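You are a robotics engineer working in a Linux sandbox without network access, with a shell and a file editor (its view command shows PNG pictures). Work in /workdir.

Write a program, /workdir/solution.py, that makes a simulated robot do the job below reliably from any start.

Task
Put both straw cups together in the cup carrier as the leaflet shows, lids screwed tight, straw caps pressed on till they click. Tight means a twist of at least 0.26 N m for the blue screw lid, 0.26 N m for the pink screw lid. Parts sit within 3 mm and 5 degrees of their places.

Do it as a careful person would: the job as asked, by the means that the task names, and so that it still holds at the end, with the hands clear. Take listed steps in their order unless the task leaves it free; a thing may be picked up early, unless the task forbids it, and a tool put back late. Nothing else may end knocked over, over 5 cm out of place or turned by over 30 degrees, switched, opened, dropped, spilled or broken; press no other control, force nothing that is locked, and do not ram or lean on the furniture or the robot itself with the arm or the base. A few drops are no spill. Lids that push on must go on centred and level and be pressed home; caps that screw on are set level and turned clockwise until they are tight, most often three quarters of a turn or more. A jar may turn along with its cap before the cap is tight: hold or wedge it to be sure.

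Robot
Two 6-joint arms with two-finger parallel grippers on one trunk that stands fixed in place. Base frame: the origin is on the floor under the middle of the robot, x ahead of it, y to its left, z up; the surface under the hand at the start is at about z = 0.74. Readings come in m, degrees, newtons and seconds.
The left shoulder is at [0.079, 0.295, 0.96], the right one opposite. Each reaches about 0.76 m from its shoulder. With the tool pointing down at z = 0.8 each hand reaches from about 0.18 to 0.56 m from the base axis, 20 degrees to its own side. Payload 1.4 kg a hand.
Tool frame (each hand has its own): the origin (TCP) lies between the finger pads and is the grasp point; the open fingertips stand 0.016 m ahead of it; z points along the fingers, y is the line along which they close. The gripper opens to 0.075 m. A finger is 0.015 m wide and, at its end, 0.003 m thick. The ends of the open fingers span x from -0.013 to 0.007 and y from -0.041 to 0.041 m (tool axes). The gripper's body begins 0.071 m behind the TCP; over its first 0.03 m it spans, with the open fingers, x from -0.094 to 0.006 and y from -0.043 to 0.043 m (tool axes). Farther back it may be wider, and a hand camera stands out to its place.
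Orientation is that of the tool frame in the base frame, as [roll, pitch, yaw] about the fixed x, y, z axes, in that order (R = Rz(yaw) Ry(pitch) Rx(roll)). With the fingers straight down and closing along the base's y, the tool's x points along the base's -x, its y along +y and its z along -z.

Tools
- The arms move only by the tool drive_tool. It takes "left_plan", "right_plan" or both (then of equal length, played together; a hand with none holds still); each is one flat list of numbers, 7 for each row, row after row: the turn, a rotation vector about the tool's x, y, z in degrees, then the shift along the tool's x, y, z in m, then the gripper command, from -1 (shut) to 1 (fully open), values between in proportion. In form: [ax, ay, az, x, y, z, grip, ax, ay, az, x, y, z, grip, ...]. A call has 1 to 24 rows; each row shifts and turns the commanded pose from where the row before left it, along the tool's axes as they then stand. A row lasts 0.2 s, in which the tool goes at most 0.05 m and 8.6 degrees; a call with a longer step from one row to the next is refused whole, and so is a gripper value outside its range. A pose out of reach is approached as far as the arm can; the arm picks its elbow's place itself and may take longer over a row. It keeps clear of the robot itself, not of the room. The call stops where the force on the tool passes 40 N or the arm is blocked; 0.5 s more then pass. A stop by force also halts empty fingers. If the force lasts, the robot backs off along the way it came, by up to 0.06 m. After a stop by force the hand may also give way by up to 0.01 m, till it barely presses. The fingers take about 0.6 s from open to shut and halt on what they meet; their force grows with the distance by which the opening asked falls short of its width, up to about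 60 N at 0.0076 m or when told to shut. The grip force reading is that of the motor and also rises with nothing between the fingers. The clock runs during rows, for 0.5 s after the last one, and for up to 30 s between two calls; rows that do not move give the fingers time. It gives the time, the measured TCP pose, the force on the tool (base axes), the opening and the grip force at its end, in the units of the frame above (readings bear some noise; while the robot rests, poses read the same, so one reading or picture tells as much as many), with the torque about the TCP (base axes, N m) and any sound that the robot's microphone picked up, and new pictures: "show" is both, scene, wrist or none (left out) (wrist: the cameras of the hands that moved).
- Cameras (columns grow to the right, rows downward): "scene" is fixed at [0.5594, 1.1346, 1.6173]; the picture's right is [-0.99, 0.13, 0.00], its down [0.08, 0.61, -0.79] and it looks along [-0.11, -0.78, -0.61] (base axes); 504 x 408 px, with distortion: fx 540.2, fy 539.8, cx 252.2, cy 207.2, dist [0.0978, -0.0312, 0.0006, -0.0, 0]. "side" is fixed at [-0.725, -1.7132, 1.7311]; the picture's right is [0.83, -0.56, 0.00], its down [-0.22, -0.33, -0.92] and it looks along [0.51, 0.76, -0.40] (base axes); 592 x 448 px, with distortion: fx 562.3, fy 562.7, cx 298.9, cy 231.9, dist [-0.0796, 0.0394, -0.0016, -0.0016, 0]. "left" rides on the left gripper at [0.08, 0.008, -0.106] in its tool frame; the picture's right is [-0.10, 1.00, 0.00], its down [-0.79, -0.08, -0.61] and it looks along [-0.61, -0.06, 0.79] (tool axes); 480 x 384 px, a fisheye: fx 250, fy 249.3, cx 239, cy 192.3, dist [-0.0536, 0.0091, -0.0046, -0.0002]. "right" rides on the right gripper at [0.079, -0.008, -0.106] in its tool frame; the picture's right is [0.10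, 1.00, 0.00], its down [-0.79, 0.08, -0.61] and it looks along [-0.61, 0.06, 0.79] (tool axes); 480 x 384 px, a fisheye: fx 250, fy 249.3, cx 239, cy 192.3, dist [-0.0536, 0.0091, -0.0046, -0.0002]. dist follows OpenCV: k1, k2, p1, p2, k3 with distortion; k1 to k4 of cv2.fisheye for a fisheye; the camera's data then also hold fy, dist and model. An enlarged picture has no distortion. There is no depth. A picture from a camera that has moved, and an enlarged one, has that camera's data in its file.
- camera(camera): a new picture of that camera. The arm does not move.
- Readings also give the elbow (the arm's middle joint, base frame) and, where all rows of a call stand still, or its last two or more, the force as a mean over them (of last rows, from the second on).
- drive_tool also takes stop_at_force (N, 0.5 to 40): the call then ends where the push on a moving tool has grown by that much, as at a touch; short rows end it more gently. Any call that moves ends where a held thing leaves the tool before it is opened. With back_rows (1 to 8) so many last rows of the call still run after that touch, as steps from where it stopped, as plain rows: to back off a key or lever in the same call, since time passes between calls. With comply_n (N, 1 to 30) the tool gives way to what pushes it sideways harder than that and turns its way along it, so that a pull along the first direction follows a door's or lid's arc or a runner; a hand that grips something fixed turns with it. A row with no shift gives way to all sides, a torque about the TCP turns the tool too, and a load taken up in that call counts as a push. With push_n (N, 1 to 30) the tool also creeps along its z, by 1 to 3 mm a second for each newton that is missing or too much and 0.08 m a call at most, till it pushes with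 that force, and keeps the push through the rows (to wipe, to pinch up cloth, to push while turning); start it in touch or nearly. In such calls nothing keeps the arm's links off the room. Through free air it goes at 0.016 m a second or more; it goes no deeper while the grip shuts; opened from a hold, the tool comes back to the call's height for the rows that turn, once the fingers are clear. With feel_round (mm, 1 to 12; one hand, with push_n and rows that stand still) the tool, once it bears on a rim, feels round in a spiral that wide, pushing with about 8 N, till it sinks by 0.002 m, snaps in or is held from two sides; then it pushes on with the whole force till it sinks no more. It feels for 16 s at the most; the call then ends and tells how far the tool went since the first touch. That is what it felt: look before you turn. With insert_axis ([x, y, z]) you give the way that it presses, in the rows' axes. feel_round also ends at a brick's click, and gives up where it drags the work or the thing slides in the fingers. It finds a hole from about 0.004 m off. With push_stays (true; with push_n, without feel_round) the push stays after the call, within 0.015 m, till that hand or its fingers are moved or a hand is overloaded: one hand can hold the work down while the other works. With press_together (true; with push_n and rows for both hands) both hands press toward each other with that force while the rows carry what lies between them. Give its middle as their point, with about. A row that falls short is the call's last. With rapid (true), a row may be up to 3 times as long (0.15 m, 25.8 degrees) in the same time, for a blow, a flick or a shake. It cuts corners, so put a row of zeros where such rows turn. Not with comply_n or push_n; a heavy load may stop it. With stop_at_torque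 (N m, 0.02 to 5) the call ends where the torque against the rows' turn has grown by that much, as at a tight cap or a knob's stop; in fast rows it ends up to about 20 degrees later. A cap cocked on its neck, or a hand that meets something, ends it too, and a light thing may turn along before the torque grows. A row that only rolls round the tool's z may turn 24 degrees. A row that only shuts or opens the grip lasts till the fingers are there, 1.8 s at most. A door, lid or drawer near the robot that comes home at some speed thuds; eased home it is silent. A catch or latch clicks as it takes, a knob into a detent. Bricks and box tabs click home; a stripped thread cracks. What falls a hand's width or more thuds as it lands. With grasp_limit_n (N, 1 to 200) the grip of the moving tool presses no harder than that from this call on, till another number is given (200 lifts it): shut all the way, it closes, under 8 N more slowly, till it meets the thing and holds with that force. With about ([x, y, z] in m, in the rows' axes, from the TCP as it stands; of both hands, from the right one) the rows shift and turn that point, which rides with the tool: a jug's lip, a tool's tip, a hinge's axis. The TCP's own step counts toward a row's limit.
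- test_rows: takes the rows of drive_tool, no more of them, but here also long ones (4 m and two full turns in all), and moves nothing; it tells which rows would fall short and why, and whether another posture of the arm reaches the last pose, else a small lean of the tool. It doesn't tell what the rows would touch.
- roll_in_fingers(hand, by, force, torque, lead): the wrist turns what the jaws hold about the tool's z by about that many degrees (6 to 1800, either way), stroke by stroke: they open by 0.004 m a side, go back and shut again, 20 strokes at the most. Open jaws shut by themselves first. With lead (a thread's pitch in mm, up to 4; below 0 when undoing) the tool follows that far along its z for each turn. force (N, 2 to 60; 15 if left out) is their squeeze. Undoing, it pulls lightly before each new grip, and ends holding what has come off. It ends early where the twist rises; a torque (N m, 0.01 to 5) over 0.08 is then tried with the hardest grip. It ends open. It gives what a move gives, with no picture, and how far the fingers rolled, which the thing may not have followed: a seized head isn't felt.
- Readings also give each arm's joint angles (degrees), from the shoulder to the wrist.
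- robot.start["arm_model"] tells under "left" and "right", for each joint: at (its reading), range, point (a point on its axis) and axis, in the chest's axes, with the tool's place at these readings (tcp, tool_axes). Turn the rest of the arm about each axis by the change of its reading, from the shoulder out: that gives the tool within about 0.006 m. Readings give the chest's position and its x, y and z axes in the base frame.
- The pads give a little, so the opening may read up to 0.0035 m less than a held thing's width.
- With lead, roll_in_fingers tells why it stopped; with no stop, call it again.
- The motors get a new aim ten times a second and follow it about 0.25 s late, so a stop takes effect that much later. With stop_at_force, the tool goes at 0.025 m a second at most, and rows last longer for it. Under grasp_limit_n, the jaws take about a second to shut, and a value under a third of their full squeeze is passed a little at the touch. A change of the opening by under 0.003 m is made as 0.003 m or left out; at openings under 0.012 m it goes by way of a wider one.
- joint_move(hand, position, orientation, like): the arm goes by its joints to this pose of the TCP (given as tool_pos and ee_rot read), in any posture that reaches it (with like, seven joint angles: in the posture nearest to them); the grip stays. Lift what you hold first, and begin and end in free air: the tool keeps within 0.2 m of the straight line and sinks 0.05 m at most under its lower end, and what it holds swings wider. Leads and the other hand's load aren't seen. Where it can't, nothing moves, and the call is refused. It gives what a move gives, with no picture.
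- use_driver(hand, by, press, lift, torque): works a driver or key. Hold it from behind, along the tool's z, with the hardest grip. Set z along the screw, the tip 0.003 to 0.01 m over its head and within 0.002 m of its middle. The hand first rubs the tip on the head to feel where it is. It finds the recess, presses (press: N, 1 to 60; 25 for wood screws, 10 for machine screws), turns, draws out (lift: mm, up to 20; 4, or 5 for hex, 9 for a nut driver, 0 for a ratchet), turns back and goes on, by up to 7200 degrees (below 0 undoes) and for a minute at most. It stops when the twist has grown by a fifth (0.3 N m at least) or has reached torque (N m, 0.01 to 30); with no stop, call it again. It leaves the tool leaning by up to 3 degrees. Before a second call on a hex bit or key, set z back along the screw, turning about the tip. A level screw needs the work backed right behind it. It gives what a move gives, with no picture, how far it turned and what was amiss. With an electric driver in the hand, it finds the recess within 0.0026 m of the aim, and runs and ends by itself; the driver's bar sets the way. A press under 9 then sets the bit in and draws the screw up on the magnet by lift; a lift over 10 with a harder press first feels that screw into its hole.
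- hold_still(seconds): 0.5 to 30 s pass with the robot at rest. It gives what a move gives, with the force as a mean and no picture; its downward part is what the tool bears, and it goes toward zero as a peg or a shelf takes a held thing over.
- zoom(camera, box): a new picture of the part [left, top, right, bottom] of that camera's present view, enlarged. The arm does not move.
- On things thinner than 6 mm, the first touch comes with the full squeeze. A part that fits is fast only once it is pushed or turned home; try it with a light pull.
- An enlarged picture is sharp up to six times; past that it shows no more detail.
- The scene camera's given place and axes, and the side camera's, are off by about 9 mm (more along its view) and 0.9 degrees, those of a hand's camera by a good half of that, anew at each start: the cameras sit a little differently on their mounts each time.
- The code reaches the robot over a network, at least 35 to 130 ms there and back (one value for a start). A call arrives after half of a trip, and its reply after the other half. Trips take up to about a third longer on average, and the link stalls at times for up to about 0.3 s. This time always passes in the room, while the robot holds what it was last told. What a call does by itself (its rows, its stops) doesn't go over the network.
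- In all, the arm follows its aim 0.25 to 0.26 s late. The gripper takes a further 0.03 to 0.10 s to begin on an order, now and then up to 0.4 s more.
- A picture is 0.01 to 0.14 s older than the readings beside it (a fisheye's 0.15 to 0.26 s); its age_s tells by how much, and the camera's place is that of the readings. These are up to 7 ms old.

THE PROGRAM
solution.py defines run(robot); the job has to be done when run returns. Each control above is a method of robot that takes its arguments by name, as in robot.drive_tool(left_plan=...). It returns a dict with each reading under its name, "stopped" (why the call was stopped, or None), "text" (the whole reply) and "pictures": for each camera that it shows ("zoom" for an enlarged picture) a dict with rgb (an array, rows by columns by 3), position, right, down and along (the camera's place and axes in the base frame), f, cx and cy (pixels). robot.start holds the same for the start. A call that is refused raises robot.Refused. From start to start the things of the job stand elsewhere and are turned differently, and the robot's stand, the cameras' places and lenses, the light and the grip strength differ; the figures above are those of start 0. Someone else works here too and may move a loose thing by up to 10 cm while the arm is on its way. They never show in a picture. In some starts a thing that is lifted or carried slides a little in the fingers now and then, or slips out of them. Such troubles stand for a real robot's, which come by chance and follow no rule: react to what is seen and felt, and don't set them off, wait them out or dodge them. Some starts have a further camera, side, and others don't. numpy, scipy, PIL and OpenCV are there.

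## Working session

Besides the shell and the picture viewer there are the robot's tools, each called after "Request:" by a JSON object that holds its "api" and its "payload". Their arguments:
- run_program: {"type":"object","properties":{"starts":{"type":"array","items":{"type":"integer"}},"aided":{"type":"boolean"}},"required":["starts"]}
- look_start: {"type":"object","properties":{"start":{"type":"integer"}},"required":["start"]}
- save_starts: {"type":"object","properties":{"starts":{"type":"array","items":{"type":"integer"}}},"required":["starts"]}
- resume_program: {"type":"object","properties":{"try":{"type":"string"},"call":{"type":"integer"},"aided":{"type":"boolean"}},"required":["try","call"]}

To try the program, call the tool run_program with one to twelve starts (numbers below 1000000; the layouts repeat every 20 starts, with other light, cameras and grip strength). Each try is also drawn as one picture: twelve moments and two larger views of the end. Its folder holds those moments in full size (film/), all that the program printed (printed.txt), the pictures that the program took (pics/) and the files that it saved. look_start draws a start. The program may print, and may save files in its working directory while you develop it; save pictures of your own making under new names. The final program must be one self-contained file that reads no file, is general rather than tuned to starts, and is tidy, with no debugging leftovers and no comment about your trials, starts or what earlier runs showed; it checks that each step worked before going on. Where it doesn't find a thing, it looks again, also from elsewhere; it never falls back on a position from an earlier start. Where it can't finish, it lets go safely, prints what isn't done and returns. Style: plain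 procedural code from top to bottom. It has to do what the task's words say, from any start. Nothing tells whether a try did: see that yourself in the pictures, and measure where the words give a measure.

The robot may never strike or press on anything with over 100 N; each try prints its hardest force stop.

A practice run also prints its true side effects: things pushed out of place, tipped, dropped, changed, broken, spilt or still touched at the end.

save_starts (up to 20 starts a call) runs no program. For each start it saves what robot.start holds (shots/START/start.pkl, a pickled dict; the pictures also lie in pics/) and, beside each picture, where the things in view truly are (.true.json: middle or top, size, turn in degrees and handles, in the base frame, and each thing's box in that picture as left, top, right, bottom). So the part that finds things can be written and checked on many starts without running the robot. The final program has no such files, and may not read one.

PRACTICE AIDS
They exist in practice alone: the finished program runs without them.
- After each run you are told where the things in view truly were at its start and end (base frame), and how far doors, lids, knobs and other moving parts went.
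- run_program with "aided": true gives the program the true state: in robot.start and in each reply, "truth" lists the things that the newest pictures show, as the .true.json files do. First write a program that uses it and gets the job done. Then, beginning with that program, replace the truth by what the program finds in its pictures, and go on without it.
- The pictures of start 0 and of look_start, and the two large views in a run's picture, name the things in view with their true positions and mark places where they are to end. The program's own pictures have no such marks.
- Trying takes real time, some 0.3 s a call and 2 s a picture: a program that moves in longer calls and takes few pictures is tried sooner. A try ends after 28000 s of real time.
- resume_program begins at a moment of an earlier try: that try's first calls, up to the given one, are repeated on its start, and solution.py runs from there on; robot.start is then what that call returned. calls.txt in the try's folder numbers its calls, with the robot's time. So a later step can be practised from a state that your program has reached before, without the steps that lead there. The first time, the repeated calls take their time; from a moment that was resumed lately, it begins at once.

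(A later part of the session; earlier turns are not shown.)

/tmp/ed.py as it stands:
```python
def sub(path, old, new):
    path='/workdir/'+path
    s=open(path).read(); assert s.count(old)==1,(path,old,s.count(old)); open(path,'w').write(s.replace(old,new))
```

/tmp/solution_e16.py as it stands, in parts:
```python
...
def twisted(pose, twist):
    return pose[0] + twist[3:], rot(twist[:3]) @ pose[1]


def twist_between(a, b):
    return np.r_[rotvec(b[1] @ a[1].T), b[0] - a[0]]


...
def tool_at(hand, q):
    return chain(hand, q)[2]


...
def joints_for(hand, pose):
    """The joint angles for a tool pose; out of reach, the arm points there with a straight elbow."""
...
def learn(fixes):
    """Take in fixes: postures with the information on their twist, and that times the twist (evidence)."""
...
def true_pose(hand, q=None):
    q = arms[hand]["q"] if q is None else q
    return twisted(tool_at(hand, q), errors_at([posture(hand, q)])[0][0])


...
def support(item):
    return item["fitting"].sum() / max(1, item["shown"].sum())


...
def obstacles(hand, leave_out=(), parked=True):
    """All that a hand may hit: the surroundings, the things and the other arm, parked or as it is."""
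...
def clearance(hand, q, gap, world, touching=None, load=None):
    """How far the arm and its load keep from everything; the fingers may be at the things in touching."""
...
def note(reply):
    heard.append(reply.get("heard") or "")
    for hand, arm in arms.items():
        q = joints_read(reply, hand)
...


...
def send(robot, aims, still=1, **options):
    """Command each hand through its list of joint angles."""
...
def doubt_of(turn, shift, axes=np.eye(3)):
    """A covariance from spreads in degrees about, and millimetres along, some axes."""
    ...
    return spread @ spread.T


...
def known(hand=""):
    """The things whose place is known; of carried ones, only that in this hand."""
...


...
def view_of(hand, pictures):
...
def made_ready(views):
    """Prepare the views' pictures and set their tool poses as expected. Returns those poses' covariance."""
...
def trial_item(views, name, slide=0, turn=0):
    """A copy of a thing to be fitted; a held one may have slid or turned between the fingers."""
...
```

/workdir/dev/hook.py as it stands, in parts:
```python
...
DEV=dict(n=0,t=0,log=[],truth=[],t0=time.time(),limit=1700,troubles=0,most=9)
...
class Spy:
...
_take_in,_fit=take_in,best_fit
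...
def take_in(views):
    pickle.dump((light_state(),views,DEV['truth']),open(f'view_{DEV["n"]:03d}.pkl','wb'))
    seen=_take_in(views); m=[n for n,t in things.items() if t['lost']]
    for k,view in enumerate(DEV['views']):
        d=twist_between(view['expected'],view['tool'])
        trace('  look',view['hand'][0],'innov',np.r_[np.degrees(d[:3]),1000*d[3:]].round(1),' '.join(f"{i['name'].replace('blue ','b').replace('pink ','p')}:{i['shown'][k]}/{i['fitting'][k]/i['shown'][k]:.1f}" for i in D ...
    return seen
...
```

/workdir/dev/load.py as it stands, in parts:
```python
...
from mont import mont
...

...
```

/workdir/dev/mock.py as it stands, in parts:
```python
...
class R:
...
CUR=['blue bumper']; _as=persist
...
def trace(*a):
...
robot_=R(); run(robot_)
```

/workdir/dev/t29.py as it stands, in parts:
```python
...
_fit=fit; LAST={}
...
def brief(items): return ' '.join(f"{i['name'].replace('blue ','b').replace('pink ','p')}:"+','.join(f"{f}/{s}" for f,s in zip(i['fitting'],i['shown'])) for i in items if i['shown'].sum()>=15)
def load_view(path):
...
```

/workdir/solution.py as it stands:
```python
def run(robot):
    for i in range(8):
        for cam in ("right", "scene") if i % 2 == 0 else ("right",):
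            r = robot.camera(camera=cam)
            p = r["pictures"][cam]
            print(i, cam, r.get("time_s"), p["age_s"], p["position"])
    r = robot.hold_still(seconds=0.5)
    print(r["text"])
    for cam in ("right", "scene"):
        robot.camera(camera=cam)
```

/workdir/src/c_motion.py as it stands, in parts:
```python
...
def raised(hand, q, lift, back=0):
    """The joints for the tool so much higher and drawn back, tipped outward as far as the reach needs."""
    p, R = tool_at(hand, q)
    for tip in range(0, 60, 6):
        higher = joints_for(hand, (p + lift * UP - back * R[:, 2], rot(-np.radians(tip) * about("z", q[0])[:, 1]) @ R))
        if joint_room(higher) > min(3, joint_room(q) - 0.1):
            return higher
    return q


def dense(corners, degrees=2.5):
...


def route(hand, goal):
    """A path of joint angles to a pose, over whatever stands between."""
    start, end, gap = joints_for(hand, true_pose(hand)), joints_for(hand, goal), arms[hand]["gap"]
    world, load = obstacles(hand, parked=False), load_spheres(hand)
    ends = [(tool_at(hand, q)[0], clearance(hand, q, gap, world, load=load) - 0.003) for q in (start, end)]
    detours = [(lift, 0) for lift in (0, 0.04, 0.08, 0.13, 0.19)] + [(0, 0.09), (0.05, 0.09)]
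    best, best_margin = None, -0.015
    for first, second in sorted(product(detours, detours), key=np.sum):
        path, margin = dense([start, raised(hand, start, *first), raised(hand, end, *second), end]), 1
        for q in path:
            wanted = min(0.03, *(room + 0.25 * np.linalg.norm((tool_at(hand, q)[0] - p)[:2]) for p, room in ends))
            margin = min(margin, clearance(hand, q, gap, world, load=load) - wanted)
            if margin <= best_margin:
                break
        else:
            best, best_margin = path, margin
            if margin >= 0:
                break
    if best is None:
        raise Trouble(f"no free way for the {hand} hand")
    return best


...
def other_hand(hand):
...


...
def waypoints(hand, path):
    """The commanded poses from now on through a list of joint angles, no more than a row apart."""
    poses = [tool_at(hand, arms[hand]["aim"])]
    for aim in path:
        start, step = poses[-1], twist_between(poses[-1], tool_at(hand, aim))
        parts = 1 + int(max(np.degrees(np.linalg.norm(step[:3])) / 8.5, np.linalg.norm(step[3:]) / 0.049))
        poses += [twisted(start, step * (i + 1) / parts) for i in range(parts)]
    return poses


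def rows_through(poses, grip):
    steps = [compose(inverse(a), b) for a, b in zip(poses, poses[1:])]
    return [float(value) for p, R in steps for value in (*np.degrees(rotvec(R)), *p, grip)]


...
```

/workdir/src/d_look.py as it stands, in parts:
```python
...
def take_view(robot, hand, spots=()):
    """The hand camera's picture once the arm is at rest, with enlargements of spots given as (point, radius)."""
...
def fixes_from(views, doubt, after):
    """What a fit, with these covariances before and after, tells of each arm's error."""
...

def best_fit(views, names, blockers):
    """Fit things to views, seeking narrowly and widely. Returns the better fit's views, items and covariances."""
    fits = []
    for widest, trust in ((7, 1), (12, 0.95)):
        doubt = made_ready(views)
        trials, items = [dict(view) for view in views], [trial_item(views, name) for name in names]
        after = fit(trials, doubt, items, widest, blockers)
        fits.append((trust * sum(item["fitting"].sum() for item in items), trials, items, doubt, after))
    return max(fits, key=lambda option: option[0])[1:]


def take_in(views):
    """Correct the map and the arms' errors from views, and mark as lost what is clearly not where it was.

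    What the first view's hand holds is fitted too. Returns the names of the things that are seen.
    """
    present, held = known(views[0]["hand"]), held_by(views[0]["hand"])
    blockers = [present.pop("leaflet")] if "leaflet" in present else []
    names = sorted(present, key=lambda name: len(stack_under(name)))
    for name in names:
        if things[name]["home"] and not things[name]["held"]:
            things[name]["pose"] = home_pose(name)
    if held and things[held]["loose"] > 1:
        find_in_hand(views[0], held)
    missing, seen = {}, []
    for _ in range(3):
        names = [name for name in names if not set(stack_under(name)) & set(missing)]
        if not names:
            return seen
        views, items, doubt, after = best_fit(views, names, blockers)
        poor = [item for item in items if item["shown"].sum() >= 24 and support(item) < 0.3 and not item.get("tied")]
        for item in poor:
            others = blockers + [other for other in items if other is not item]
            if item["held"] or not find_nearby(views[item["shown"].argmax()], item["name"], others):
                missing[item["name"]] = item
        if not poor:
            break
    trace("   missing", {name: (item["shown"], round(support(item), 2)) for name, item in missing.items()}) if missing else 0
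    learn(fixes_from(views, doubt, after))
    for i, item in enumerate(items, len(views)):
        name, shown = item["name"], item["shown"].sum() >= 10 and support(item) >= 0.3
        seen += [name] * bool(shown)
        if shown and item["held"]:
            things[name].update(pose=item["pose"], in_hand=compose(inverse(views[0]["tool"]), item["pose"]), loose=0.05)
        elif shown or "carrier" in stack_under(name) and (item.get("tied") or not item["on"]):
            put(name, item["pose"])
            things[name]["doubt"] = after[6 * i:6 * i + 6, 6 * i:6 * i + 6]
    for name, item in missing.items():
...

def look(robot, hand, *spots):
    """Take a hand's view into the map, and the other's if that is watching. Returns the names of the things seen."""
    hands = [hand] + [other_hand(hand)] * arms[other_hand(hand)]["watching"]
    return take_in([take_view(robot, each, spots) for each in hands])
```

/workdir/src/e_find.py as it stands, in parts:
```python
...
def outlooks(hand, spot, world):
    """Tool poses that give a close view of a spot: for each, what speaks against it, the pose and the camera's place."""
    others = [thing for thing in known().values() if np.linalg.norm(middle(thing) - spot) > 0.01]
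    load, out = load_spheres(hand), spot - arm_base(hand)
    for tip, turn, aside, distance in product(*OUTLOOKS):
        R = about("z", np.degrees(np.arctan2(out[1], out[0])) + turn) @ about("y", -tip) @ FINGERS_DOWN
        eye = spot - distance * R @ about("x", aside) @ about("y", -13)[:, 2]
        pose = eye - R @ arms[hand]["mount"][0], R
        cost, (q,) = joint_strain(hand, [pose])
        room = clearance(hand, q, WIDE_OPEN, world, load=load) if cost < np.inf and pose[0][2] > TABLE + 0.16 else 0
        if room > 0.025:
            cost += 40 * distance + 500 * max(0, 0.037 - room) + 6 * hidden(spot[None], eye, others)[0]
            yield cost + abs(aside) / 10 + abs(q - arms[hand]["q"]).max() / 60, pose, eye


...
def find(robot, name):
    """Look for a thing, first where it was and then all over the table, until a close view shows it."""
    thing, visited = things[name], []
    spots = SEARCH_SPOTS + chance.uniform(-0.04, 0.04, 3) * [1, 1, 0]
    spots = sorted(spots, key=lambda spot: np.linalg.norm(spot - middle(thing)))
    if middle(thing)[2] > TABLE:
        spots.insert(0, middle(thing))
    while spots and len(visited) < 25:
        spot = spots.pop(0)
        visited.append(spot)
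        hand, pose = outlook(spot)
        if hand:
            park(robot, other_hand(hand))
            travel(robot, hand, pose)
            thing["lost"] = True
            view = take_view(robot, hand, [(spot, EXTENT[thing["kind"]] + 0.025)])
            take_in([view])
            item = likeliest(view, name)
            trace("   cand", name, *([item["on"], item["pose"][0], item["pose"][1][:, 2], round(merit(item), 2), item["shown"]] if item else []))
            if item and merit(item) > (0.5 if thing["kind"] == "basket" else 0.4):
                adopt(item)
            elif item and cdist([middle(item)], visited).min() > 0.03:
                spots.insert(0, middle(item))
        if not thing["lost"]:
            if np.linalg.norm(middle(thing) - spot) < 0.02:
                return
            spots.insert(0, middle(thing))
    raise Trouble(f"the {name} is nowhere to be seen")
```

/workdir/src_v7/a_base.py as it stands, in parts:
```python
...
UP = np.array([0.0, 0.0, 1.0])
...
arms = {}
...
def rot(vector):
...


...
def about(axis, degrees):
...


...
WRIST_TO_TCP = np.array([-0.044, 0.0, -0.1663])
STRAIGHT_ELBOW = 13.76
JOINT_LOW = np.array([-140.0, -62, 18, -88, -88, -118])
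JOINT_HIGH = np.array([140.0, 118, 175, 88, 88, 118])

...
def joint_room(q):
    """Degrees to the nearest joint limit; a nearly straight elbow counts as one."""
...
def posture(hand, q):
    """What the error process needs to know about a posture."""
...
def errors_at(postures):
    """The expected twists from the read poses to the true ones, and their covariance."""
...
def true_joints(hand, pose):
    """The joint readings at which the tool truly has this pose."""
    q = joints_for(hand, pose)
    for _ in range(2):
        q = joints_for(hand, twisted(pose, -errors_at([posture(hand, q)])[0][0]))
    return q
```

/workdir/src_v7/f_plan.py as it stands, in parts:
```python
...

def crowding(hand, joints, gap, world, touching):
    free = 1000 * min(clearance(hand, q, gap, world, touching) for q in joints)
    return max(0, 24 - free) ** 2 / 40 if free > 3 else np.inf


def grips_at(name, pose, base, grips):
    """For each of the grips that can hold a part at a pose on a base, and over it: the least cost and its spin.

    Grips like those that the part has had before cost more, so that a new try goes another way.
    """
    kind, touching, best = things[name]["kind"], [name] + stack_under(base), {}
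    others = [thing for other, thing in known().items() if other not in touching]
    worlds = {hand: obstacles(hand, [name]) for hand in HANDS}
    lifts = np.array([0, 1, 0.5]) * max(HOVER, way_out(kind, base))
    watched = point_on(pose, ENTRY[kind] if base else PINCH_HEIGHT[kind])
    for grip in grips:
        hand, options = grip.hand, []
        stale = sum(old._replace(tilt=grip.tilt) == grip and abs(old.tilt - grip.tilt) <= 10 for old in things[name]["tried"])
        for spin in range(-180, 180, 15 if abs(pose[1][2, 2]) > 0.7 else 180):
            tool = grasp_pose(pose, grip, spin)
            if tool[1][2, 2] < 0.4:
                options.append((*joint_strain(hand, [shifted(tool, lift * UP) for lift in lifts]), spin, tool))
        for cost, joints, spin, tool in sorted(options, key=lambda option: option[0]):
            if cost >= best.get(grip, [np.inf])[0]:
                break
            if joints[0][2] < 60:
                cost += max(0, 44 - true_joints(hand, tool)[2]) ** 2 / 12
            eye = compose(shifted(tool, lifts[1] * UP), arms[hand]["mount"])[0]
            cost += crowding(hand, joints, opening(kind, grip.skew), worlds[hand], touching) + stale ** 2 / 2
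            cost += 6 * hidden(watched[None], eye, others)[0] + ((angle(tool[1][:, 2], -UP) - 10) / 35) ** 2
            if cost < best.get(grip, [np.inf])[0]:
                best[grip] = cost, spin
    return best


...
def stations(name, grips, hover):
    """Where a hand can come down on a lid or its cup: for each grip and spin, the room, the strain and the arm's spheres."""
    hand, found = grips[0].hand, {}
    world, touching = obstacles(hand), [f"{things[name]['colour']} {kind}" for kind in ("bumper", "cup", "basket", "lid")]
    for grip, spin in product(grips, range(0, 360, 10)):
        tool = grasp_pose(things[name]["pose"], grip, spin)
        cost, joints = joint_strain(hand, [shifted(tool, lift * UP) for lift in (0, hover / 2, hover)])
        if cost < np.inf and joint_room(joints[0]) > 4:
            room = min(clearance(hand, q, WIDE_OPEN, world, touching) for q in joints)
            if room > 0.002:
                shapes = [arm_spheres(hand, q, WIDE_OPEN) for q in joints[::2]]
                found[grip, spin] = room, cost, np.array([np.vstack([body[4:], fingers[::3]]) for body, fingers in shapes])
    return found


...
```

```bash
cd /workdir; export OMP_NUM_THREADS=1 OPENBLAS_NUM_THREADS=1; cat dev/mk.sh; cat > /tmp/a.py <<'EOF'
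exec(open('/workdir/dev/t29.py').read())
load_view('/workdir/runs/029_start41/view_071.pkl'); w=obstacles('right')
for e in (52,46,42,38,34,30,26,22):
    q=np.array([6,58,e,161-58-e,15,30.]); print(e,true_pose('right',q)[0],round(clearance('right',joints_for('right',true_pose('right',q)),0.075,w),3))
EOF
python3 /tmp/a.py
cat > dev/e17.py <<'EOF'
def run(robot):
    robot=Spy(robot)
    s=pickle.load(open('/workdir/runs/029_start41/view_071.pkl','rb'))[0]; things.update(s['things']); arms.update(s['arms']); learn(s['fixes'])
    note(robot.hold_still(seconds=2.5)); h='right'
    arms[h]['aim']=np.array([21.07,37.57,69.91,42.94,-0.88,1.53]); out=[]
    def shot(tag):
        out.append((tag,DEV['t'],arms[h]['force'],view_of(h,[robot.camera(camera=h)['pictures'][h]])))
    def to(q,rows):
        send(robot,{h:np.linspace(arms[h]['aim'],q,rows+1)[1:]},2)
    shot('start')
    for e in (52,46,42,38,34,30,26):
        to(np.array([6,58,e,161-58-e,15,30.]),10 if e==52 else 3); shot(e)
        send(robot,{h:[]},5); shot(e)
    to(np.array([6,58,52,161-58-52,15,30.]),15); shot('slowly back')
    send(robot,{h:[]},5); shot('wait')
    send(robot,{h:[]},5); shot('wait')
    to(np.array([6,58,30,161-58-30,15,30.]),3); shot('fast out')
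    send(robot,{h:[]},5); shot('wait')
    to(np.array([6,58,52,161-58-52,15,30.]),3); shot('fast back')
    send(robot,{h:[]},5); shot('wait')
    pickle.dump(out,open('out.pkl','wb'))
EOF
dev/mk.sh dev/e17.py; tail -30 solution.py | head -12
```

```text
#!/bin/bash
# dev build: mk.sh [experiment]
cd /workdir; cat src/*.py dev/hook.py $1 > solution.py; echo "run = guarded(run)" >> solution.py; python3 -m py_compile solution.py
52 [ 0.59 -0.21  0.84] 0.046
46 [ 0.6  -0.21  0.87] 0.058
42 [ 0.6  -0.21  0.89] 0.07
38 [ 0.59 -0.21  0.91] 0.084
34 [ 0.59 -0.21  0.92] 0.098
30 [ 0.59 -0.21  0.94] 0.11
26 [ 0.58 -0.21  0.96] 0.122
22 [ 0.57 -0.21  0.97] 0.135
def recover(robot,name):
    DEV['troubles']+=1; return _recover(robot,name)
def resumed(robot,paths,first):
    pic=list(robot.start['pictures'].values())[-1]
    def far(path):
        s=pickle.load(open(path,'rb'))
        return min(np.linalg.norm(compose(tool_at(h,s['arms'][h]['q']),nominal_mount(h))[0]-pic['position']) for h in HANDS)
    path=min(paths,key=far); print('from',path,round(far(path),4)); go_on(robot,path,first)
def run(robot):
    robot=Spy(robot)
    s=pickle.load(open('/workdir/runs/029_start41/view_071.pkl','rb'))[0]; things.update(s['things']); arms.update(s['arms']); learn(s['fixes'])
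    note(robot.hold_still(seconds=2.5)); h='right'
```

Request:
{"api": "resume_program", "payload": {"try": "029_start41", "call": 74, "aided": true}}

```text
start 41: the program crashed; ended at 140 s after 27 calls; force stops 0; side effects: none; picture: runs/031_start41/film.png
truly, at the start (base frame, m): cup carrier middle [0.406, 0.04, 0.748], turned -17.0 degrees; blue bumper middle [0.489, 0.303, 0.756], turned 67.0 degrees; blue cup middle [0.38, 0.373, 0.787], turned 87.0 degrees; fruit basket middle [0.535, 0.192, 0.779], turned 84.0 degrees; blue straw middle [0.599, 0.028, 0.81], turned 9.0 degrees; pink bumper middle [0.607, -0.158, 0.756], turned -136.0 degrees; pink cup middle [0.486, -0.137, 0.787], turned 23.0 degrees; fruit basket middle [0.606, -0.324, 0.779], turned 139.0 degrees; pink straw middle [0.608, -0.032, 0.81], turned 9.0 degrees; blue screw lid middle [0.631, 0.143, 0.755], turned -156.0 degrees; blue straw cap middle [0.531, 0.44, 0.749], turned 55.0 degrees; pink screw lid middle [0.294, -0.274, 0.755], turned -70.0 degrees; pink straw cap middle [0.446, -0.283, 0.749], turned 45.0 degrees; straw stand middle [0.603, -0.002, 0.76], turned -81.0 degrees
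truly, at the end (base frame, m): cup carrier middle [0.406, 0.04, 0.748], turned -17.0 degrees; blue bumper middle [0.356, 0.058, 0.761], turned 37.0 degrees; blue cup middle [0.38, 0.373, 0.787], turned 87.0 degrees; fruit basket middle [0.535, 0.192, 0.779], turned 84.0 degrees; blue straw middle [0.599, 0.028, 0.81], turned 9.0 degrees; pink bumper middle [0.6, -0.108, 0.756], turned -135.0 degrees; pink cup middle [0.486, -0.137, 0.787], turned 23.0 degrees; fruit basket middle [0.606, -0.324, 0.779], turned 139.0 degrees; pink straw middle [0.608, -0.032, 0.81], turned 9.0 degrees; blue screw lid middle [0.631, 0.143, 0.755], turned -156.0 degrees; blue straw cap middle [0.531, 0.44, 0.749], turned 55.0 degrees; pink screw lid middle [0.294, -0.274, 0.755], turned -70.0 degrees; pink straw cap middle [0.446, -0.283, 0.749], turned 45.0 degrees; straw stand middle [0.603, -0.002, 0.76], turned -81.0 degrees; leaflet middle [0.802, -0.013, 0.873], turned -94.0 degrees; glasses case middle [0.83, -0.49, 0.76], turned -78.0 degrees
[53 140s]    TEXT right hand out of reach, approached as far as the arm can: row 3 (row 3: the arm can't take that pose from this posture; short by 0.007 m and 0.0 degrees)
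[54 140s]    TEXT right hand out of reach, approached as far as the arm can: row 3 (row 3: the arm can't take that pose from this posture; short by 0.007 m and 0.0 degrees)
[54 140s] real 104
Traceback (most recent call last):
  File "solution.py", line 2361, in run
    try: f(robot)
         ~^^^^^^^
  File "solution.py", line 2391, in run
    to(np.array([6,58,e,161-58-e,15,30.]),10 if e==52 else 3); shot(e)
    ~~^^^^^^^^^^^^^^^^^^^^^^^^^^^^^^^^^^^^^^^^^^^^^^^^^^^^^^^
  File "solution.py", line 2388, in to
    send(robot,{h:np.linspace(arms[h]['aim'],q,rows+1)[1:]},2)
    ~~~~^^^^^^^^^^^^^^^^^^^^^^^^^^^^^^^^^^^^^^^^^^^^^^^^^^^^^^
  File "solution.py", line 870, in send
    raise Trouble(reply["stopped"] or short[0])
<run_path>.Trouble: out of reach, approached as far as the arm can: row 3 (row 3: the arm can't take that pose from this posture; short by 0.007 m and 0.0 degrees)
```

```bash
cd /workdir; export OMP_NUM_THREADS=1 OPENBLAS_NUM_THREADS=1; cat > /tmp/a.py <<'EOF'
exec(open('/workdir/dev/t29.py').read())
d='/workdir/runs/031_start41'
def show(t): return np.r_[np.degrees(t[:3]),1000*t[3:]].round(1)
log=pickle.load(open(d+'/log.pkl','rb'))
log=[l for k,l in enumerate(log) if k==0 or l[2] is not log[k-1][2]]
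fs=sorted(glob.glob(d+'/pics/*right.png')); 
cams=[]; last=None; seen=set()
for n,name,r,aim in log:
    if name!='camera': last=r
    else: cams.append((last,aim['right']))
cams=cams[::2]; fs=fs[-len(cams):]
load_view(f'/workdir/runs/029_start41/view_071.pkl'); prev=np.zeros(6)
for f,(r,aim) in zip(fs,cams):
    p=json.load(open(f[:-3]+'json')); p={k:np.array(v) if isinstance(v,list) else v for k,v in p.items()}; p['rgb']=cv2.imread(f)[:,:,::-1].copy()
    note(r); v=view_of('right',[p]); made_ready([v]); best=None; rng=np.random.default_rng(0); big=doubt_of([5]*3,[30]*3)
    for k in range(14):
        w=dict(v); q=v['posture']['q']+prev+(k>0)*rng.normal(size=6)*[0,2,5,4,0,0]
        w['tool']=twisted(tool_at('right',q),twist_between(v['read'],v['expected']))
        its=[trial_item([w],k) for k in known('right') if k!='leaflet']
        try: _fit([w],big,its,22)
        except Exception as e: continue
        sc=sum(i['fitting'].sum() for i in its)/(30+sum(i['shown'].sum() for i in its))
        if best is None or sc>best[0]: best=sc,w,its
        if sc>.6: break
    sc,w,its=best; q=joints_for('right',twisted(w['tool'],-twist_between(v['read'],v['expected']))); prev=(q-v['posture']['q'])*(sc>.5)
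    print(r['time_s'],'aim %.1f'%aim[2],r['right_joint angles'],r['right_ft_force'],round(sc,2),show(twist_between(w['expected'],w['tool'])),'dq',(q-v['posture']['q']).round(1))
EOF
timeout 560 python3 /tmp/a.py
```

```text
116.4 aim 69.9 [20.9, 39.9, 0.0, 68.7, 44.4, 90.6, -1.9] [-8.4, -4.7, -2.4] 0.86 [ 0.2 -0.1  0.1  0.3 -0.6  0.9] dq [-0.2 -0.2  0.1 -0.1  0.3  0.2]
119.5 aim 52.0 [6.4, 59.9, 0.0, 50.8, 52.7, 76.7, -29.4] [-6.4, -0.1, 0.3] 0.78 [ 0.1 -0.1  0.1 -0.3  2.4 -0.9] dq [ 0.2 -0.1  0.4 -0.4  0.  -0.1]
121.2 aim 52.0 [6.4, 59.9, 0.0, 50.8, 52.7, 76.7, -29.3] [-5.5, -0.3, -0.1] 0.78 [ 0.1 -0.1  0.  -0.2  2.3 -1.1] dq [ 0.2 -0.1  0.4 -0.4  0.  -0.2]
122.9 aim 46.0 [6.4, 61.7, 0.0, 43.4, 59.2, 76.7, -29.4] [-2.8, -0.3, -0.8] 0.79 [ 0.   0.   0.1 -2.2  2.  -2.2] dq [ 0.2 -0.8  2.  -1.2 -0.  -0.2]
124.7 aim 46.0 [6.4, 61.7, 0.0, 43.4, 59.2, 76.7, -29.4] [-2.5, 0.3, -1.1] 0.78 [ 0.   0.   0.1 -2.3  2.  -2.1] dq [ 0.2 -0.8  2.1 -1.3  0.  -0.2]
126.4 aim 42.0 [6.4, 63.3, 0.0, 38.3, 63.6, 76.7, -29.4] [2.2, -0.1, -2.0] 0.78 [ 0.   0.1 -0.  -4.2  0.6 -3.1] dq [ 0.1 -1.8  4.3 -2.4  0.  -0.1]
128.1 aim 42.0 [6.4, 63.3, 0.0, 38.3, 63.6, 76.7, -29.4] [1.4, 0.2, -1.0] 0.79 [ 0.1  0.1 -0.  -4.2  0.6 -3.1] dq [ 0.1 -1.9  4.4 -2.4  0.  -0.1]
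129.8 aim 38.0 [6.5, 64.3, 0.0, 33.2, 68.1, 76.6, -29.4] [9.4, 1.3, -0.5] 0.8 [ 0.1  0.1 -0.  -6.5  0.1 -4.5] dq [ 0.1 -3.5  7.7 -4.2  0.1 -0.1]
131.5 aim 38.0 [6.5, 64.3, 0.0, 33.2, 68.1, 76.6, -29.4] [9.3, 0.7, -0.5] 0.8 [ 0.1  0.1 -0.  -6.5  0.  -4.4] dq [ 0.1 -3.6  7.9 -4.3  0.1 -0.1]
133.2 aim 34.0 [6.4, 64.7, 0.0, 26.3, 73.8, 76.6, -29.4] [9.2, 0.8, 1.2] 0.82 [ 0.3 -1.7  0.1 -5.1  0.4  2.7] dq [ 0.1 -7.7 14.4 -8.5  0.1 -0. ]
135.0 aim 34.0 [6.4, 64.7, 0.0, 26.8, 73.8, 76.6, -29.4] [9.5, -0.2, 1.5] 0.8 [  0.1   0.    0.  -13.1  -0.5  -7.3] dq [ 0.1 -8.4 17.8 -9.4  0.1 -0.1]
136.7 aim 30.0 [6.5, 68.1, 0.0, 18.6, 80.8, 76.6, -29.3] [6.1, 0.8, -1.1] 0.74 [ 0.9 -6.   0.1  2.3  0.3 20.3] dq [ -0.1 -15.   25.2 -16.2   0.5   0.1]
138.4 aim 30.0 [6.5, 66.7, 0.0, 18.9, 79.9, 76.6, -29.3] [4.9, 0.6, -0.8] 0.83 [  0.1   0.1   0.  -26.9  -3.2 -13.2] dq [ -0.1 -16.9  35.4 -18.4   0.1   0.1]
```

```bash
cd /workdir; export OMP_NUM_THREADS=1 OPENBLAS_NUM_THREADS=1; cp -r src src_v8; cat > /tmp/p.py <<'EOF'
exec(open('/tmp/ed.py').read())
sub('src/a_base.py','''        q = joints_for(hand, twisted(pose, -errors_at([posture(hand, q)])[0][0]))
    return q
''','''        q = joints_for(hand, twisted(pose, -errors_at([posture(hand, q)])[0][0]))
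    return q


def overreach(hand, q):
    """By how many degrees the elbow has to be straighter than is good: near its full reach, an arm strays from its readings."""
    return 0 if q[2] > SAFE_ELBOW + 20 else max(0, SAFE_ELBOW - true_joints(hand, tool_at(hand, q))[2])
''')
sub('src/a_base.py','''STRAIGHT_ELBOW = 13.76
''','''STRAIGHT_ELBOW = 13.76
SAFE_ELBOW = 47
''')
sub('src/c_motion.py','''    p, R = tool_at(hand, q)
    for tip in range(0, 60, 6):
        higher = joints_for(hand, (p + lift * UP - back * R[:, 2], rot(-np.radians(tip) * about("z", q[0])[:, 1]) @ R))
        if joint_room(higher) > min(3, joint_room(q) - 0.1):
            return higher
    return q
''','''    p, R = tool_at(hand, q)
    for stretch, tip in product((overreach(hand, q) + 2, 90), range(0, 60, 3)):
        higher = joints_for(hand, (p + lift * UP - back * R[:, 2], rot(-np.radians(tip) * about("z", q[0])[:, 1]) @ R))
        if joint_room(higher) > min(3, joint_room(q) - 0.1) and overreach(hand, higher) < stretch:
            return higher
    return q
''')
sub('src/c_motion.py','''    best, best_margin = None, -0.015
    for first, second in sorted(product(detours, detours), key=np.sum):
        path, margin = dense([start, raised(hand, start, *first), raised(hand, end, *second), end]), 1
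''','''    rises, falls = ({detour: raised(hand, q, *detour) for detour in detours} for q in (start, end))
    best, best_margin = None, -0.015
    for first, second in sorted(product(detours, detours), key=np.sum):
        path, margin = dense([start, rises[first], falls[second], end]), 1
''')
sub('src/c_motion.py','''    """The commanded poses from now on through a list of joint angles, no more than a row apart."""
    poses = [tool_at(hand, arms[hand]["aim"])]
    for aim in path:
        start, step = poses[-1], twist_between(poses[-1], tool_at(hand, aim))
        parts = 1 + int(max(np.degrees(np.linalg.norm(step[:3])) / 8.5, np.linalg.norm(step[3:]) / 0.049))
        poses += [twisted(start, step * (i + 1) / parts) for i in range(parts)]
    return poses
''','''    """The commanded poses from now on through a list of joint angles, no more than a row apart.

    A nearly straight elbow is moved slowly, and gets time to settle.
    """
    poses = [tool_at(hand, arms[hand]["aim"])]
    elbows = np.clip([aim[2] for aim in (arms[hand]["aim"], *path)], 24, SAFE_ELBOW)
    delays = abs(np.diff(800 / (elbows - STRAIGHT_ELBOW)))
    for aim, delay in zip(path, delays):
        start, step = poses[-1], twist_between(poses[-1], tool_at(hand, aim))
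        parts = 1 + int(max(np.degrees(np.linalg.norm(step[:3])) / 8.5, np.linalg.norm(step[3:]) / 0.049, delay))
        poses += [twisted(start, step * (i + 1) / parts) for i in range(parts)]
    return poses + poses[-1:] * min(6, int(delays.sum() / 2))
''')
sub('src/f_plan.py','''            if joints[0][2] < 60:
                cost += max(0, 44 - true_joints(hand, tool)[2]) ** 2 / 12
            eye''','''            cost += stretching(hand, joints)
            eye''')
sub('src/f_plan.py','''def crowding(''','''def stretching(hand, joints):
    return overreach(hand, min(joints, key=lambda q: q[2])) ** 2 / 10


def crowding(''')
sub('src/f_plan.py','''                found[grip, spin] = room, cost, np.array([np.vstack([body[4:], fingers[::3]]) for body, fingers in shapes])
''','''                spheres = np.array([np.vstack([body[4:], fingers[::3]]) for body, fingers in shapes])
                found[grip, spin] = room, cost + stretching(hand, joints) / 3, spheres
''')
sub('src/e_find.py','''            yield cost + abs(aside) / 10 +''','''            yield cost + stretching(hand, [q]) + abs(aside) / 10 +''')
sub('src/e_find.py','''            view = take_view(robot, hand, [(spot, EXTENT[thing["kind"]] + 0.025)])
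            take_in([view])
''','''            (view,), _ = observe(robot, [hand], [(spot, EXTENT[thing["kind"]] + 0.025)])
''')
sub('src/d_look.py','''def best_fit(views, names, blockers):
    """Fit things to views, seeking narrowly and widely. Returns the better fit's views, items and covariances."""
    fits = []
    for widest, trust in ((7, 1), (12, 0.95)):
        doubt = made_ready(views)
        trials, items = [dict(view) for view in views], [trial_item(views, name) for name in names]
        after = fit(trials, doubt, items, widest, blockers)
        fits.append((trust * sum(item["fitting"].sum() for item in items), trials, items, doubt, after))
    return max(fits, key=lambda option: option[0])[1:]


def take_in(views):
    """Correct the map and the arms' errors from views, and mark as lost what is clearly not where it was.

    What the first view's hand holds is fitted too. Returns the names of the things that are seen.
    """''','''def best_fit(views, names, blockers, widths):
    """Fit things to views, seeking ever more widely. Returns the best fit's views, items and covariances."""
    fits = []
    for widest in widths:
        doubt = made_ready(views)
        trials, items = [dict(view) for view in views], [trial_item(views, name) for name in names]
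        after = fit(trials, doubt, items, widest, blockers)
        fits.append((0.95 ** len(fits) * sum(item["fitting"].sum() for item in items), trials, items, doubt, after))
    return max(fits, key=lambda option: option[0])[1:]


def mostly_amiss(items):
    amiss = [support(item) < 0.3 for item in items if item["shown"].sum() >= 24 and not item["held"] and not item["on"]]
    return sum(amiss) >= max(2, len(amiss) / 2)


def take_in(views, final):
    """Correct the map and the arms' errors from views, and mark as lost what is clearly not where it was.

    What the first view's hand holds is fitted too. Returns the names of the things that are seen; or, unless the views
    are final, None if they don't agree with the map as a whole.
    """''')
sub('src/d_look.py','''    missing, seen = {}, []
    for _ in range(3):''','''    missing, seen, trusted = {}, [], True
    for _ in range(3):''')
sub('src/d_look.py','''        views, items, doubt, after = best_fit(views, names, blockers)
''','''        views, items, doubt, after = best_fit(views, names, blockers, (7, 12, 16, 22) if final else (7, 12))
        trusted &= not mostly_amiss(items)
        if not trusted and not final:
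            return None
''')
sub('src/d_look.py','''    learn(fixes_from(views, doubt, after))
    for i''','''    if trusted:
        learn(fixes_from(views, doubt, after))
    for i''')
sub('src/d_look.py','''def look(robot, hand, *spots):
    """Take a hand's view into the map, and the other's if that is watching. Returns the names of the things seen."""
    hands = [hand] + [other_hand(hand)] * arms[other_hand(hand)]["watching"]
    return take_in([take_view(robot, each, spots) for each in hands])
''','''def observe(robot, hands, spots):
    """Take views into the map, anew after a pause if they don't agree with it. Returns them and the things seen."""
    for final in (False, False, True):
        views = [take_view(robot, hand, spots) for hand in hands]
        seen = take_in(views, final)
        if seen is not None:
            return views, seen
        send(robot, {hand: [] for hand in hands}, 5)


def look(robot, hand, *spots):
    """Look with a hand, and with the other if that is watching. Returns the names of the things seen."""
    return observe(robot, [hand] + [other_hand(hand)] * arms[other_hand(hand)]["watching"], spots)[1]
''')
sub('dev/hook.py','''def take_in(views):''','''def take_in(views,final):''')
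sub('dev/hook.py','''    seen=_take_in(views); m=''','''    seen=_take_in(views,final)
    if seen is None: trace('  AMISS')
    m=''')
EOF
python3 /tmp/p.py; grep -n "take_in\|best_fit" dev/*.py | grep -v "^dev/t[0-9]" | cut -c1-160; grep -n "take_in\|def look\|take_view" dev/mock.py | cut -c1-200; grep -ln "take_in(" dev/t*.py | tr '\n' ' '
```

```text
dev/hook.py:37:_take_in,_fit=take_in,best_fit
dev/hook.py:38:def best_fit(*a):
dev/hook.py:40:def take_in(views,final):
dev/hook.py:42:    seen=_take_in(views,final)
34:def look(robot,hand,*spots):
dev/t35.py dev/t36.py dev/t41.py dev/t42.py dev/t43.py dev/t44.py dev/t45.py dev/t49.py dev/t51.py dev/t52.py dev/t56.py dev/t57.py dev/t60.py dev/t65.py dev/t66.py dev/t67.py dev/t68.py dev/t69.py dev/t71.py dev/t72.py 
```

```bash
cd /workdir; export OMP_NUM_THREADS=1 OPENBLAS_NUM_THREADS=1; cat >> dev/t29.py <<'EOF'
_ti=take_in
def take_in(v,final=False): return _ti(v,final)
EOF
for r in runs/02[3-9]*; do echo $r $(grep -c " missing " $r/printed.txt) $(grep " missing " $r/printed.txt | grep -E "\), '" | cut -c1-150 | head -4); done | cut -c1-420; cat > /tmp/a.py <<'EOF'
exec(open('/workdir/dev/t29.py').read())
for n in (58,71,76,99,121,140,145,165):
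  for final in (False,True):
    vs,tr=load_view(f'/workdir/runs/029_start41/view_{n:03d}.pkl'); t=time.time(); seen=take_in(vs,final); print(n,final,seen and len(seen),brief(LAST['items']),[k for k in things if things[k]['lost']],round(time.time()-t,1))
EOF
python3 /tmp/a.py | cut -c1-260; sed -n 25,60p dev/mock.py
```

```text
runs/023_start63 14
runs/023_start67 4
runs/024_start51 2
runs/024_start52 3
runs/025_start54 9 [123 147s] missing {'pink basket': (array([109]), 0.16), 'pink cap': (array([68]), 0.07)} [185 214s] missing {'pink basket': (array([130]), 0.24), 'pink cap': (array([24]), 0.0)} [189 217s] missing {'pink basket': (array([130]), 0.24), 'pink cap': (array([24]), 0.0)} [193 220s] missing {'pink basket': (array([130]), 0.28), 'pink cap': (array([24]), 0.0)}
runs/025_start65 2
runs/026_start46 7 [428 519s] missing {'blue basket': (array([68]), 0.22), 'pink lid': (array([113]), 0.27)}
runs/026_start57 3
runs/027_start55 9
runs/027_start66 0
runs/028_start49 9
runs/028_start70 4
runs/029_start41 15 [71 107s] missing {'carrier': (array([71]), 0.17), 'stand': (array([122]), 0.0), 'blue basket': (array([46]), 0.15), 'pink bumper': (array([290]), [76 113s] missing {'blue lid': (array([106]), 0.14), 'blue cap': (array([37]), 0.0), 'pink basket': (array([63]), 0.0)} [99 159s] missing {'carrier': (array([34]), 0.29), 'stand': (array([140]), 0.04), 'blue cup': (array([104]), 0.0), 'pink bumper': (ar
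runs/029_start58 2
58 False 4 stand:58/86 bbasket:56/97 blid:41/61 pcup:104/132 ['pink bumper'] 0.5
58 True 4 stand:58/86 bbasket:56/97 blid:41/61 pcup:104/132 ['pink bumper'] 1.0
71 False None carrier:12/71 stand:0/122 bcup:65/114 bbasket:7/46 pbumper:12/290 pcup:1/124 pstraw:0/75 [] 0.3
71 True 7 carrier:123/136 stand:72/149 bcup:93/112 bbasket:34/67 blid:18/47 pcup:25/31 pstraw:58/77 [] 1.2
76 False None blid:15/106 bcap:0/37 pbasket:0/63 ['carrier', 'stand', 'blue basket', 'pink bumper', 'pink cup'] 0.1
76 True []  ['carrier', 'stand', 'blue basket', 'pink bumper', 'pink cup'] 0.4
99 False None carrier:10/34 stand:5/140 bcup:0/104 bbasket:22/35 blid:0/18 pbumper:37/290 pcup:11/157 bstraw:20/86 pstraw:44/90 [] 0.3
99 True 8 carrier:29/41 stand:74/116 bcup:52/52 bbasket:29/51 bcap:0/21 pbumper:193/288 pcup:114/126 bstraw:79/85 pstraw:62/69 [] 1.4
121 False None carrier:11/40 stand:12/126 bcup:29/71 bbasket:25/99 blid:0/36 pbumper:38/292 pcup:18/122 bstraw:43/92 pstraw:39/78 [] 0.3
121 True 8 carrier:15/24 stand:78/132 bcup:52/52 bbasket:35/61 pbumper:196/288 pcup:128/149 bstraw:70/74 pstraw:51/68 ['blue cap'] 2.0
140 False None carrier:25/60 stand:4/107 bcup:58/115 bbasket:0/17 blid:7/37 pbumper:30/292 pcup:2/121 bstraw:22/24 pstraw:21/32 [] 0.3
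140 True 8 carrier:44/45 stand:58/68 bcup:59/89 blid:19/27 pbumper:216/291 pcup:109/144 bstraw:21/21 pstraw:24/27 [] 0.6
145 False None bbasket:21/133 blid:12/106 bcap:0/38 pbasket:16/56 ['carrier', 'stand', 'pink bumper', 'pink cup'] 0.1
145 True []  ['carrier', 'stand', 'pink bumper', 'pink cup'] 0.6
165 False None carrier:8/87 stand:3/136 bcup:76/92 bbasket:14/92 blid:0/52 pbumper:26/290 pcup:37/152 bstraw:37/86 pstraw:33/94 [] 0.3
165 True 6 stand:71/117 bcup:84/94 pbumper:157/223 pcup:127/145 bstraw:80/85 pstraw:52/64 [] 1.3
        if things and rng.random()<FAIL: out['stopped']='mock stop'
        s.n+=1; return out
CUR=['blue bumper']; _as=persist
def persist(robot,name,step):
    was=CUR[0]; CUR[0]=name; ok=_as(robot,name,step); CUR[0]=was; print(name,ok,f'{robot.t:.0f}s',robot.n,robot.pics); return ok
def survey(robot):
    things.update(T)
    for t in T.values(): t.setdefault('pressed',0); t.setdefault('tried',[])
    for t in T.values(): t.update(turned=0,home=False)
def look(robot,hand,*spots):
    robot.pics+=1+len(spots)
    for t in things.values():
        t['lost']=False
        if t['held']: t['pose']=compose(true_pose(hand),t['in_hand'])
    for n,t in known().items():
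        if t['home'] and t['kind']=='basket': t['pose']=home_pose(n)
    return [n for n in things if rng.random()>=FAIL]
def find(robot,name): things[name]["lost"]=False
def trace(*a):
    if V or a[0][:5] in('CHAOS','plan') and '-x' in sys.argv: print('     ',*a)
_route=route
def route(hand,goal):
    try: return _route(hand,goal)
    except Trouble:
        if '-r' not in sys.argv: raise
        start,end,gap=joints_for(hand,true_pose(hand)),joints_for(hand,goal),arms[hand]['gap']; world=obstacles(hand,parked=False)
        print('ROUTE',hand,CUR,start.round(),end.round(),'other',arms[other_hand(hand)]['q'].round(),arms[other_hand(hand)]['watching'])
        for a,b in((0,0),(.08,.08),(.19,.19),(0,.13)):
            path=dense([start,raised(hand,start,a),raised(hand,end,b),end])
            out=[]
            for q in path[::2]:
                body,fing=arm_spheres(hand,q,gap); own=np.vstack([body,fing]); d=distances(own,world)
                s=spacing(own,np.vstack(world['arm']))
                out.append(f"{1000*d.min():.0f}{world['names'][d.argmin()][:1]}{world['names'][d.argmin()][5:7]}/{1000*s.min():.0f}({s.argmin()})")
            print(a,b,' '.join(out))
        sys.exit()
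```

```bash
cd /workdir; export OMP_NUM_THREADS=1 OPENBLAS_NUM_THREADS=1; sed -n 1,25p dev/mock.py | cut -c1-220; tail -8 dev/mock.py | cut -c1-220; cat dev/mockall.sh
```

```text
exec(open('/workdir/dev/load.py').read())
s=int(sys.argv[1]); r=pickle.load(open(f'/workdir/shots/{s}/start.pkl','rb'))
d=pickle.load(open(glob.glob(f'/workdir/runs/01[567]_start{s+20}/survey.pkl')[0],'rb'))
T=from_truth(sorted(d['truth'],key=lambda t:-t['centre'][1]))
for k,v in truth_of(s).items(): T.setdefault(k,v)
rng=np.random.default_rng(0); FAIL=float(sys.argv[2]) if len(sys.argv)>2 and sys.argv[2][0]!='-' else 0
class R:
    class Refused(Exception): pass
    start=r; t=0; n=0; pics=0
    def __init__(s):
        s.q={h:joints_read(r,h) for h in HANDS}; s.cmd={h:tool_at(h,s.q[h]+SAG) for h in HANDS}; s.gap={h:.075 for h in HANDS}
    def drive_tool(s,**k):
        out=dict(stopped=None,text='')
        for h in HANDS:
            rows=np.reshape(k.get(h+'_plan',[]),(-1,7)); F=0
            for row in rows:
                assert np.linalg.norm(row[:3])<=8.6 and np.linalg.norm(row[3:6])<=.05 and len(rows)<=24
                s.cmd[h]=compose(s.cmd[h],(row[3:6],rot(np.radians(row[:3])))); a=joints_for(h,s.cmd[h])-SAG
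                s.q[h]=np.clip(s.q[h],a-FRICTION*1.1,a+FRICTION*1.1)
                s.gap[h]=(row[6]+1)/2*.075 if row[6]>-1 else WIDTH[CUR[0].split()[1]]-.001-.006*(tool_at(h,s.q[h])[0][2]<.825 and 'lid' in CUR[0] and things[CUR[0]]['on'] is not None)
            if len(rows): s.t+=.2*len(rows)+.5
            p,Rm=tool_at(h,s.q[h]); tq=.55 if rng.random()<.12 else .05
            out.update({h+'_tool_pos':p,h+'_ee_rot':Rotation.from_matrix(Rm).as_euler('xyz',degrees=True),h+'_finger_gap':s.gap[h],h+'_finger_force':1.5,h+'_ft_force':[0,0,30],h+'_torque':[0,0,tq]})
        if 'cap' in CUR[0] and things[CUR[0]]['held'] and things[CUR[0]]['on']: out['heard']='snap'
        if things and rng.random()<FAIL: out['stopped']='mock stop'
        sys.exit()
_sb=stand_by
def stand_by(robot,name):
    if '-s' in sys.argv and 'cap' in name and not things[name]['on']: pickle.dump((things,arms,name),open(f'/tmp/sb_{sys.argv[1]}_{name[0]}.pkl','wb'))
    return _sb(robot,name)
if '-x' in sys.argv:
    DEV={}; truth=lambda *a:0; exec(open(sys.argv[sys.argv.index('-x')+1]).read())
robot_=R(); run(robot_)
#!/bin/bash
cd /workdir; export OMP_NUM_THREADS=1 OPENBLAS_NUM_THREADS=1
one(){ echo "L$1 $(python3 dev/mock.py $1 2>&1 | grep -v " True " | sed 's/ *stand by//' | uniq | tr '\n' ' ' | cut -c1-330)"; }
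export -f one; echo ${@:-$(seq 0 19)} | tr ' ' '\n' | xargs -P2 -I{} bash -c 'one {}'
```

```bash
cd /workdir; export OMP_NUM_THREADS=1 OPENBLAS_NUM_THREADS=1; python3 - <<'EOF'
exec(open('/tmp/ed.py').read())
sub('dev/mock.py',"            if len(rows): s.t+=","                s.low=min(getattr(s,'low',(99,)),(round(s.q[h][2]),CUR[0]))\n            if len(rows): s.t+=")
sub('dev/mock.py',"robot_=R(); run(robot_)","robot_=R(); run(robot_); print('T',round(robot_.t),'elbow',robot_.low,'cpu',round(time.process_time()))")
EOF
time dev/mockall.sh | sort -V
```

```text
L0 Both cups are together. T 580 elbow (46, 'blue cup') cpu 29 
L1 Both cups are together. T 594 elbow (47, 'pink lid') cpu 27 
L2 Both cups are together. T 544 elbow (47, 'blue lid') cpu 26 
L3 Both cups are together. T 611 elbow (46, 'blue cap') cpu 32 
L4 Both cups are together. T 572 elbow (48, 'pink bumper') cpu 24 
L5 Both cups are together. T 592 elbow (45, 'blue cap') cpu 24 
L6 Both cups are together. T 548 elbow (46, 'blue cap') cpu 23 
L7 Both cups are together. T 699 elbow (45, 'blue cap') cpu 26 
L8 Both cups are together. T 581 elbow (44, 'pink cap') cpu 23 
L9 Both cups are together. T 530 elbow (46, 'blue basket') cpu 22 
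L10 Both cups are together. T 548 elbow (49, 'pink lid') cpu 21 
L11 Both cups are together. T 609 elbow (46, 'pink cap') cpu 24 
L12 Both cups are together. T 597 elbow (48, 'blue straw') cpu 24 
L13 Both cups are together. T 603 elbow (49, 'pink cap') cpu 24 
L14 Both cups are together. T 594 elbow (44, 'blue cap') cpu 25 
L15 Both cups are together. T 596 elbow (48, 'pink lid') cpu 25 
L16 Both cups are together. T 627 elbow (42, 'blue lid') cpu 24 
L17 Both cups are together. T 625 elbow (46, 'pink cap') cpu 27 
L18 Both cups are together. T 567 elbow (49, 'blue cup') cpu 23 
L19 Both cups are together. T 631 elbow (42, 'blue lid') cpu 23 
real	4m18.633s
user	8m18.348s
sys	0m2.110s
```

```bash
cd /workdir; for r in runs/0{19,20,21,22,23,24,25,26,27,28,29}*; do echo "$r: $(grep -E "^(blue|pink) [a-z]+: |CHAOS" $r/printed.txt | sed 's/ *\[[0-9]* [0-9]*s\]//' | cut -c1-48 | uniq -c | awk '{$1=$1};1' | tr '\n' ';' | cut -c1-520)"; done
```

```text
runs/019_start40: 1 pink bumper: its place is not where it was;1 pink cup: its place is not where it was;1 blue lid: stopped in row 4 (right hand): the for;1 blue lid: stopped in row 4 (right hand): the arm;1 blue lid: stopped in row 6 (right hand): the arm;
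runs/019_start45: 1 blue lid: stopped in row 5 (right hand): the arm;1 blue lid: stopped in row 4 (right hand): the arm;2 blue lid: stopped in row 5 (right hand): the arm;1 blue lid: it cannot be turned tight;
runs/020_start45: 4 blue cap: the fingers missed it;1 blue cap: stopped in row 1 (left hand): the arm;
runs/021_start42: 
runs/021_start53: 1 pink bumper: stopped in row 1 (right hand): the;2 blue cap: it is not where it was;
runs/022_start53: 
runs/023_start63: 
runs/023_start67: 10 blue cap: it is not where it was;
runs/024_start51: 
runs/024_start52: 
runs/025_start54: 1 pink basket: it is not where it was;1 blue lid: it is not where it was;1 pink lid: it is not where it was;
runs/025_start65: 1 blue cap: it is not where it was;
runs/026_start46: 1 pink cup: it has slipped out of the fingers;9 pink cup: the pink cup is nowhere to be seen;
runs/026_start57: 1 pink bumper: it is not where it was;
runs/027_start55: 
runs/027_start66: 
runs/028_start49: 1 pink bumper: it is not where it was;1 pink bumper: it has slipped out of the fingers;1 CHAOS drop blue cup [0.46 0.03 0.8 ];1 blue cup: chaos;1 blue cup: it has slipped out of the fingers;1 CHAOS drop pink basket [ 0.52 -0.38 0.81];1 pink basket: chaos;1 pink basket: it has slipped out of the fingers;1 CHAOS drop blue lid [0.43 0.13 0.82];1 blue lid: chaos;1 blue lid: it has slipped out of the fingers;1 CHAOS drop pink straw [ 0.57 -0.08 0.84];1 pink straw: chaos;1 pink straw: it has slipped out of the fingers;10
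runs/028_start70: 1 CHAOS drop blue bumper [0.37 0.04 0.79];1 blue bumper: chaos;1 blue bumper: it has slipped out of the fingers;1 CHAOS drop pink cup [ 0.44 -0.02 0.81];1 pink cup: chaos;1 pink cup: it has slipped out of the fingers;8 pink cup: the pink cup is nowhere to be seen;
runs/029_start41: 6 pink bumper: it is not where it was;1 CHAOS lay blue cup (2.338514670665265, Grip(han;1 CHAOS lay blue straw (2.8129937987763634, Grip(;
runs/029_start58: 1 CHAOS drop blue cup [0.45 0.04 0.8 ];1 blue cup: chaos;1 blue cup: it has slipped out of the fingers;1 CHAOS drop blue basket [0.45 0.04 0.86];1 blue basket: chaos;1 blue basket: it has slipped out of the fingers;1 CHAOS drop pink basket [ 0.44 -0.06 0.86];1 pink basket: chaos;1 pink basket: it has slipped out of the fingers;1 CHAOS drop blue lid [0.45 0.04 0.87];1 blue lid: chaos;1 blue lid: it has slipped out of the fingers;1 CHAOS drop pink lid [ 0.45 -0.06 0.87];1 pink lid: chaos;1 pink lid: it has slipped ou
```

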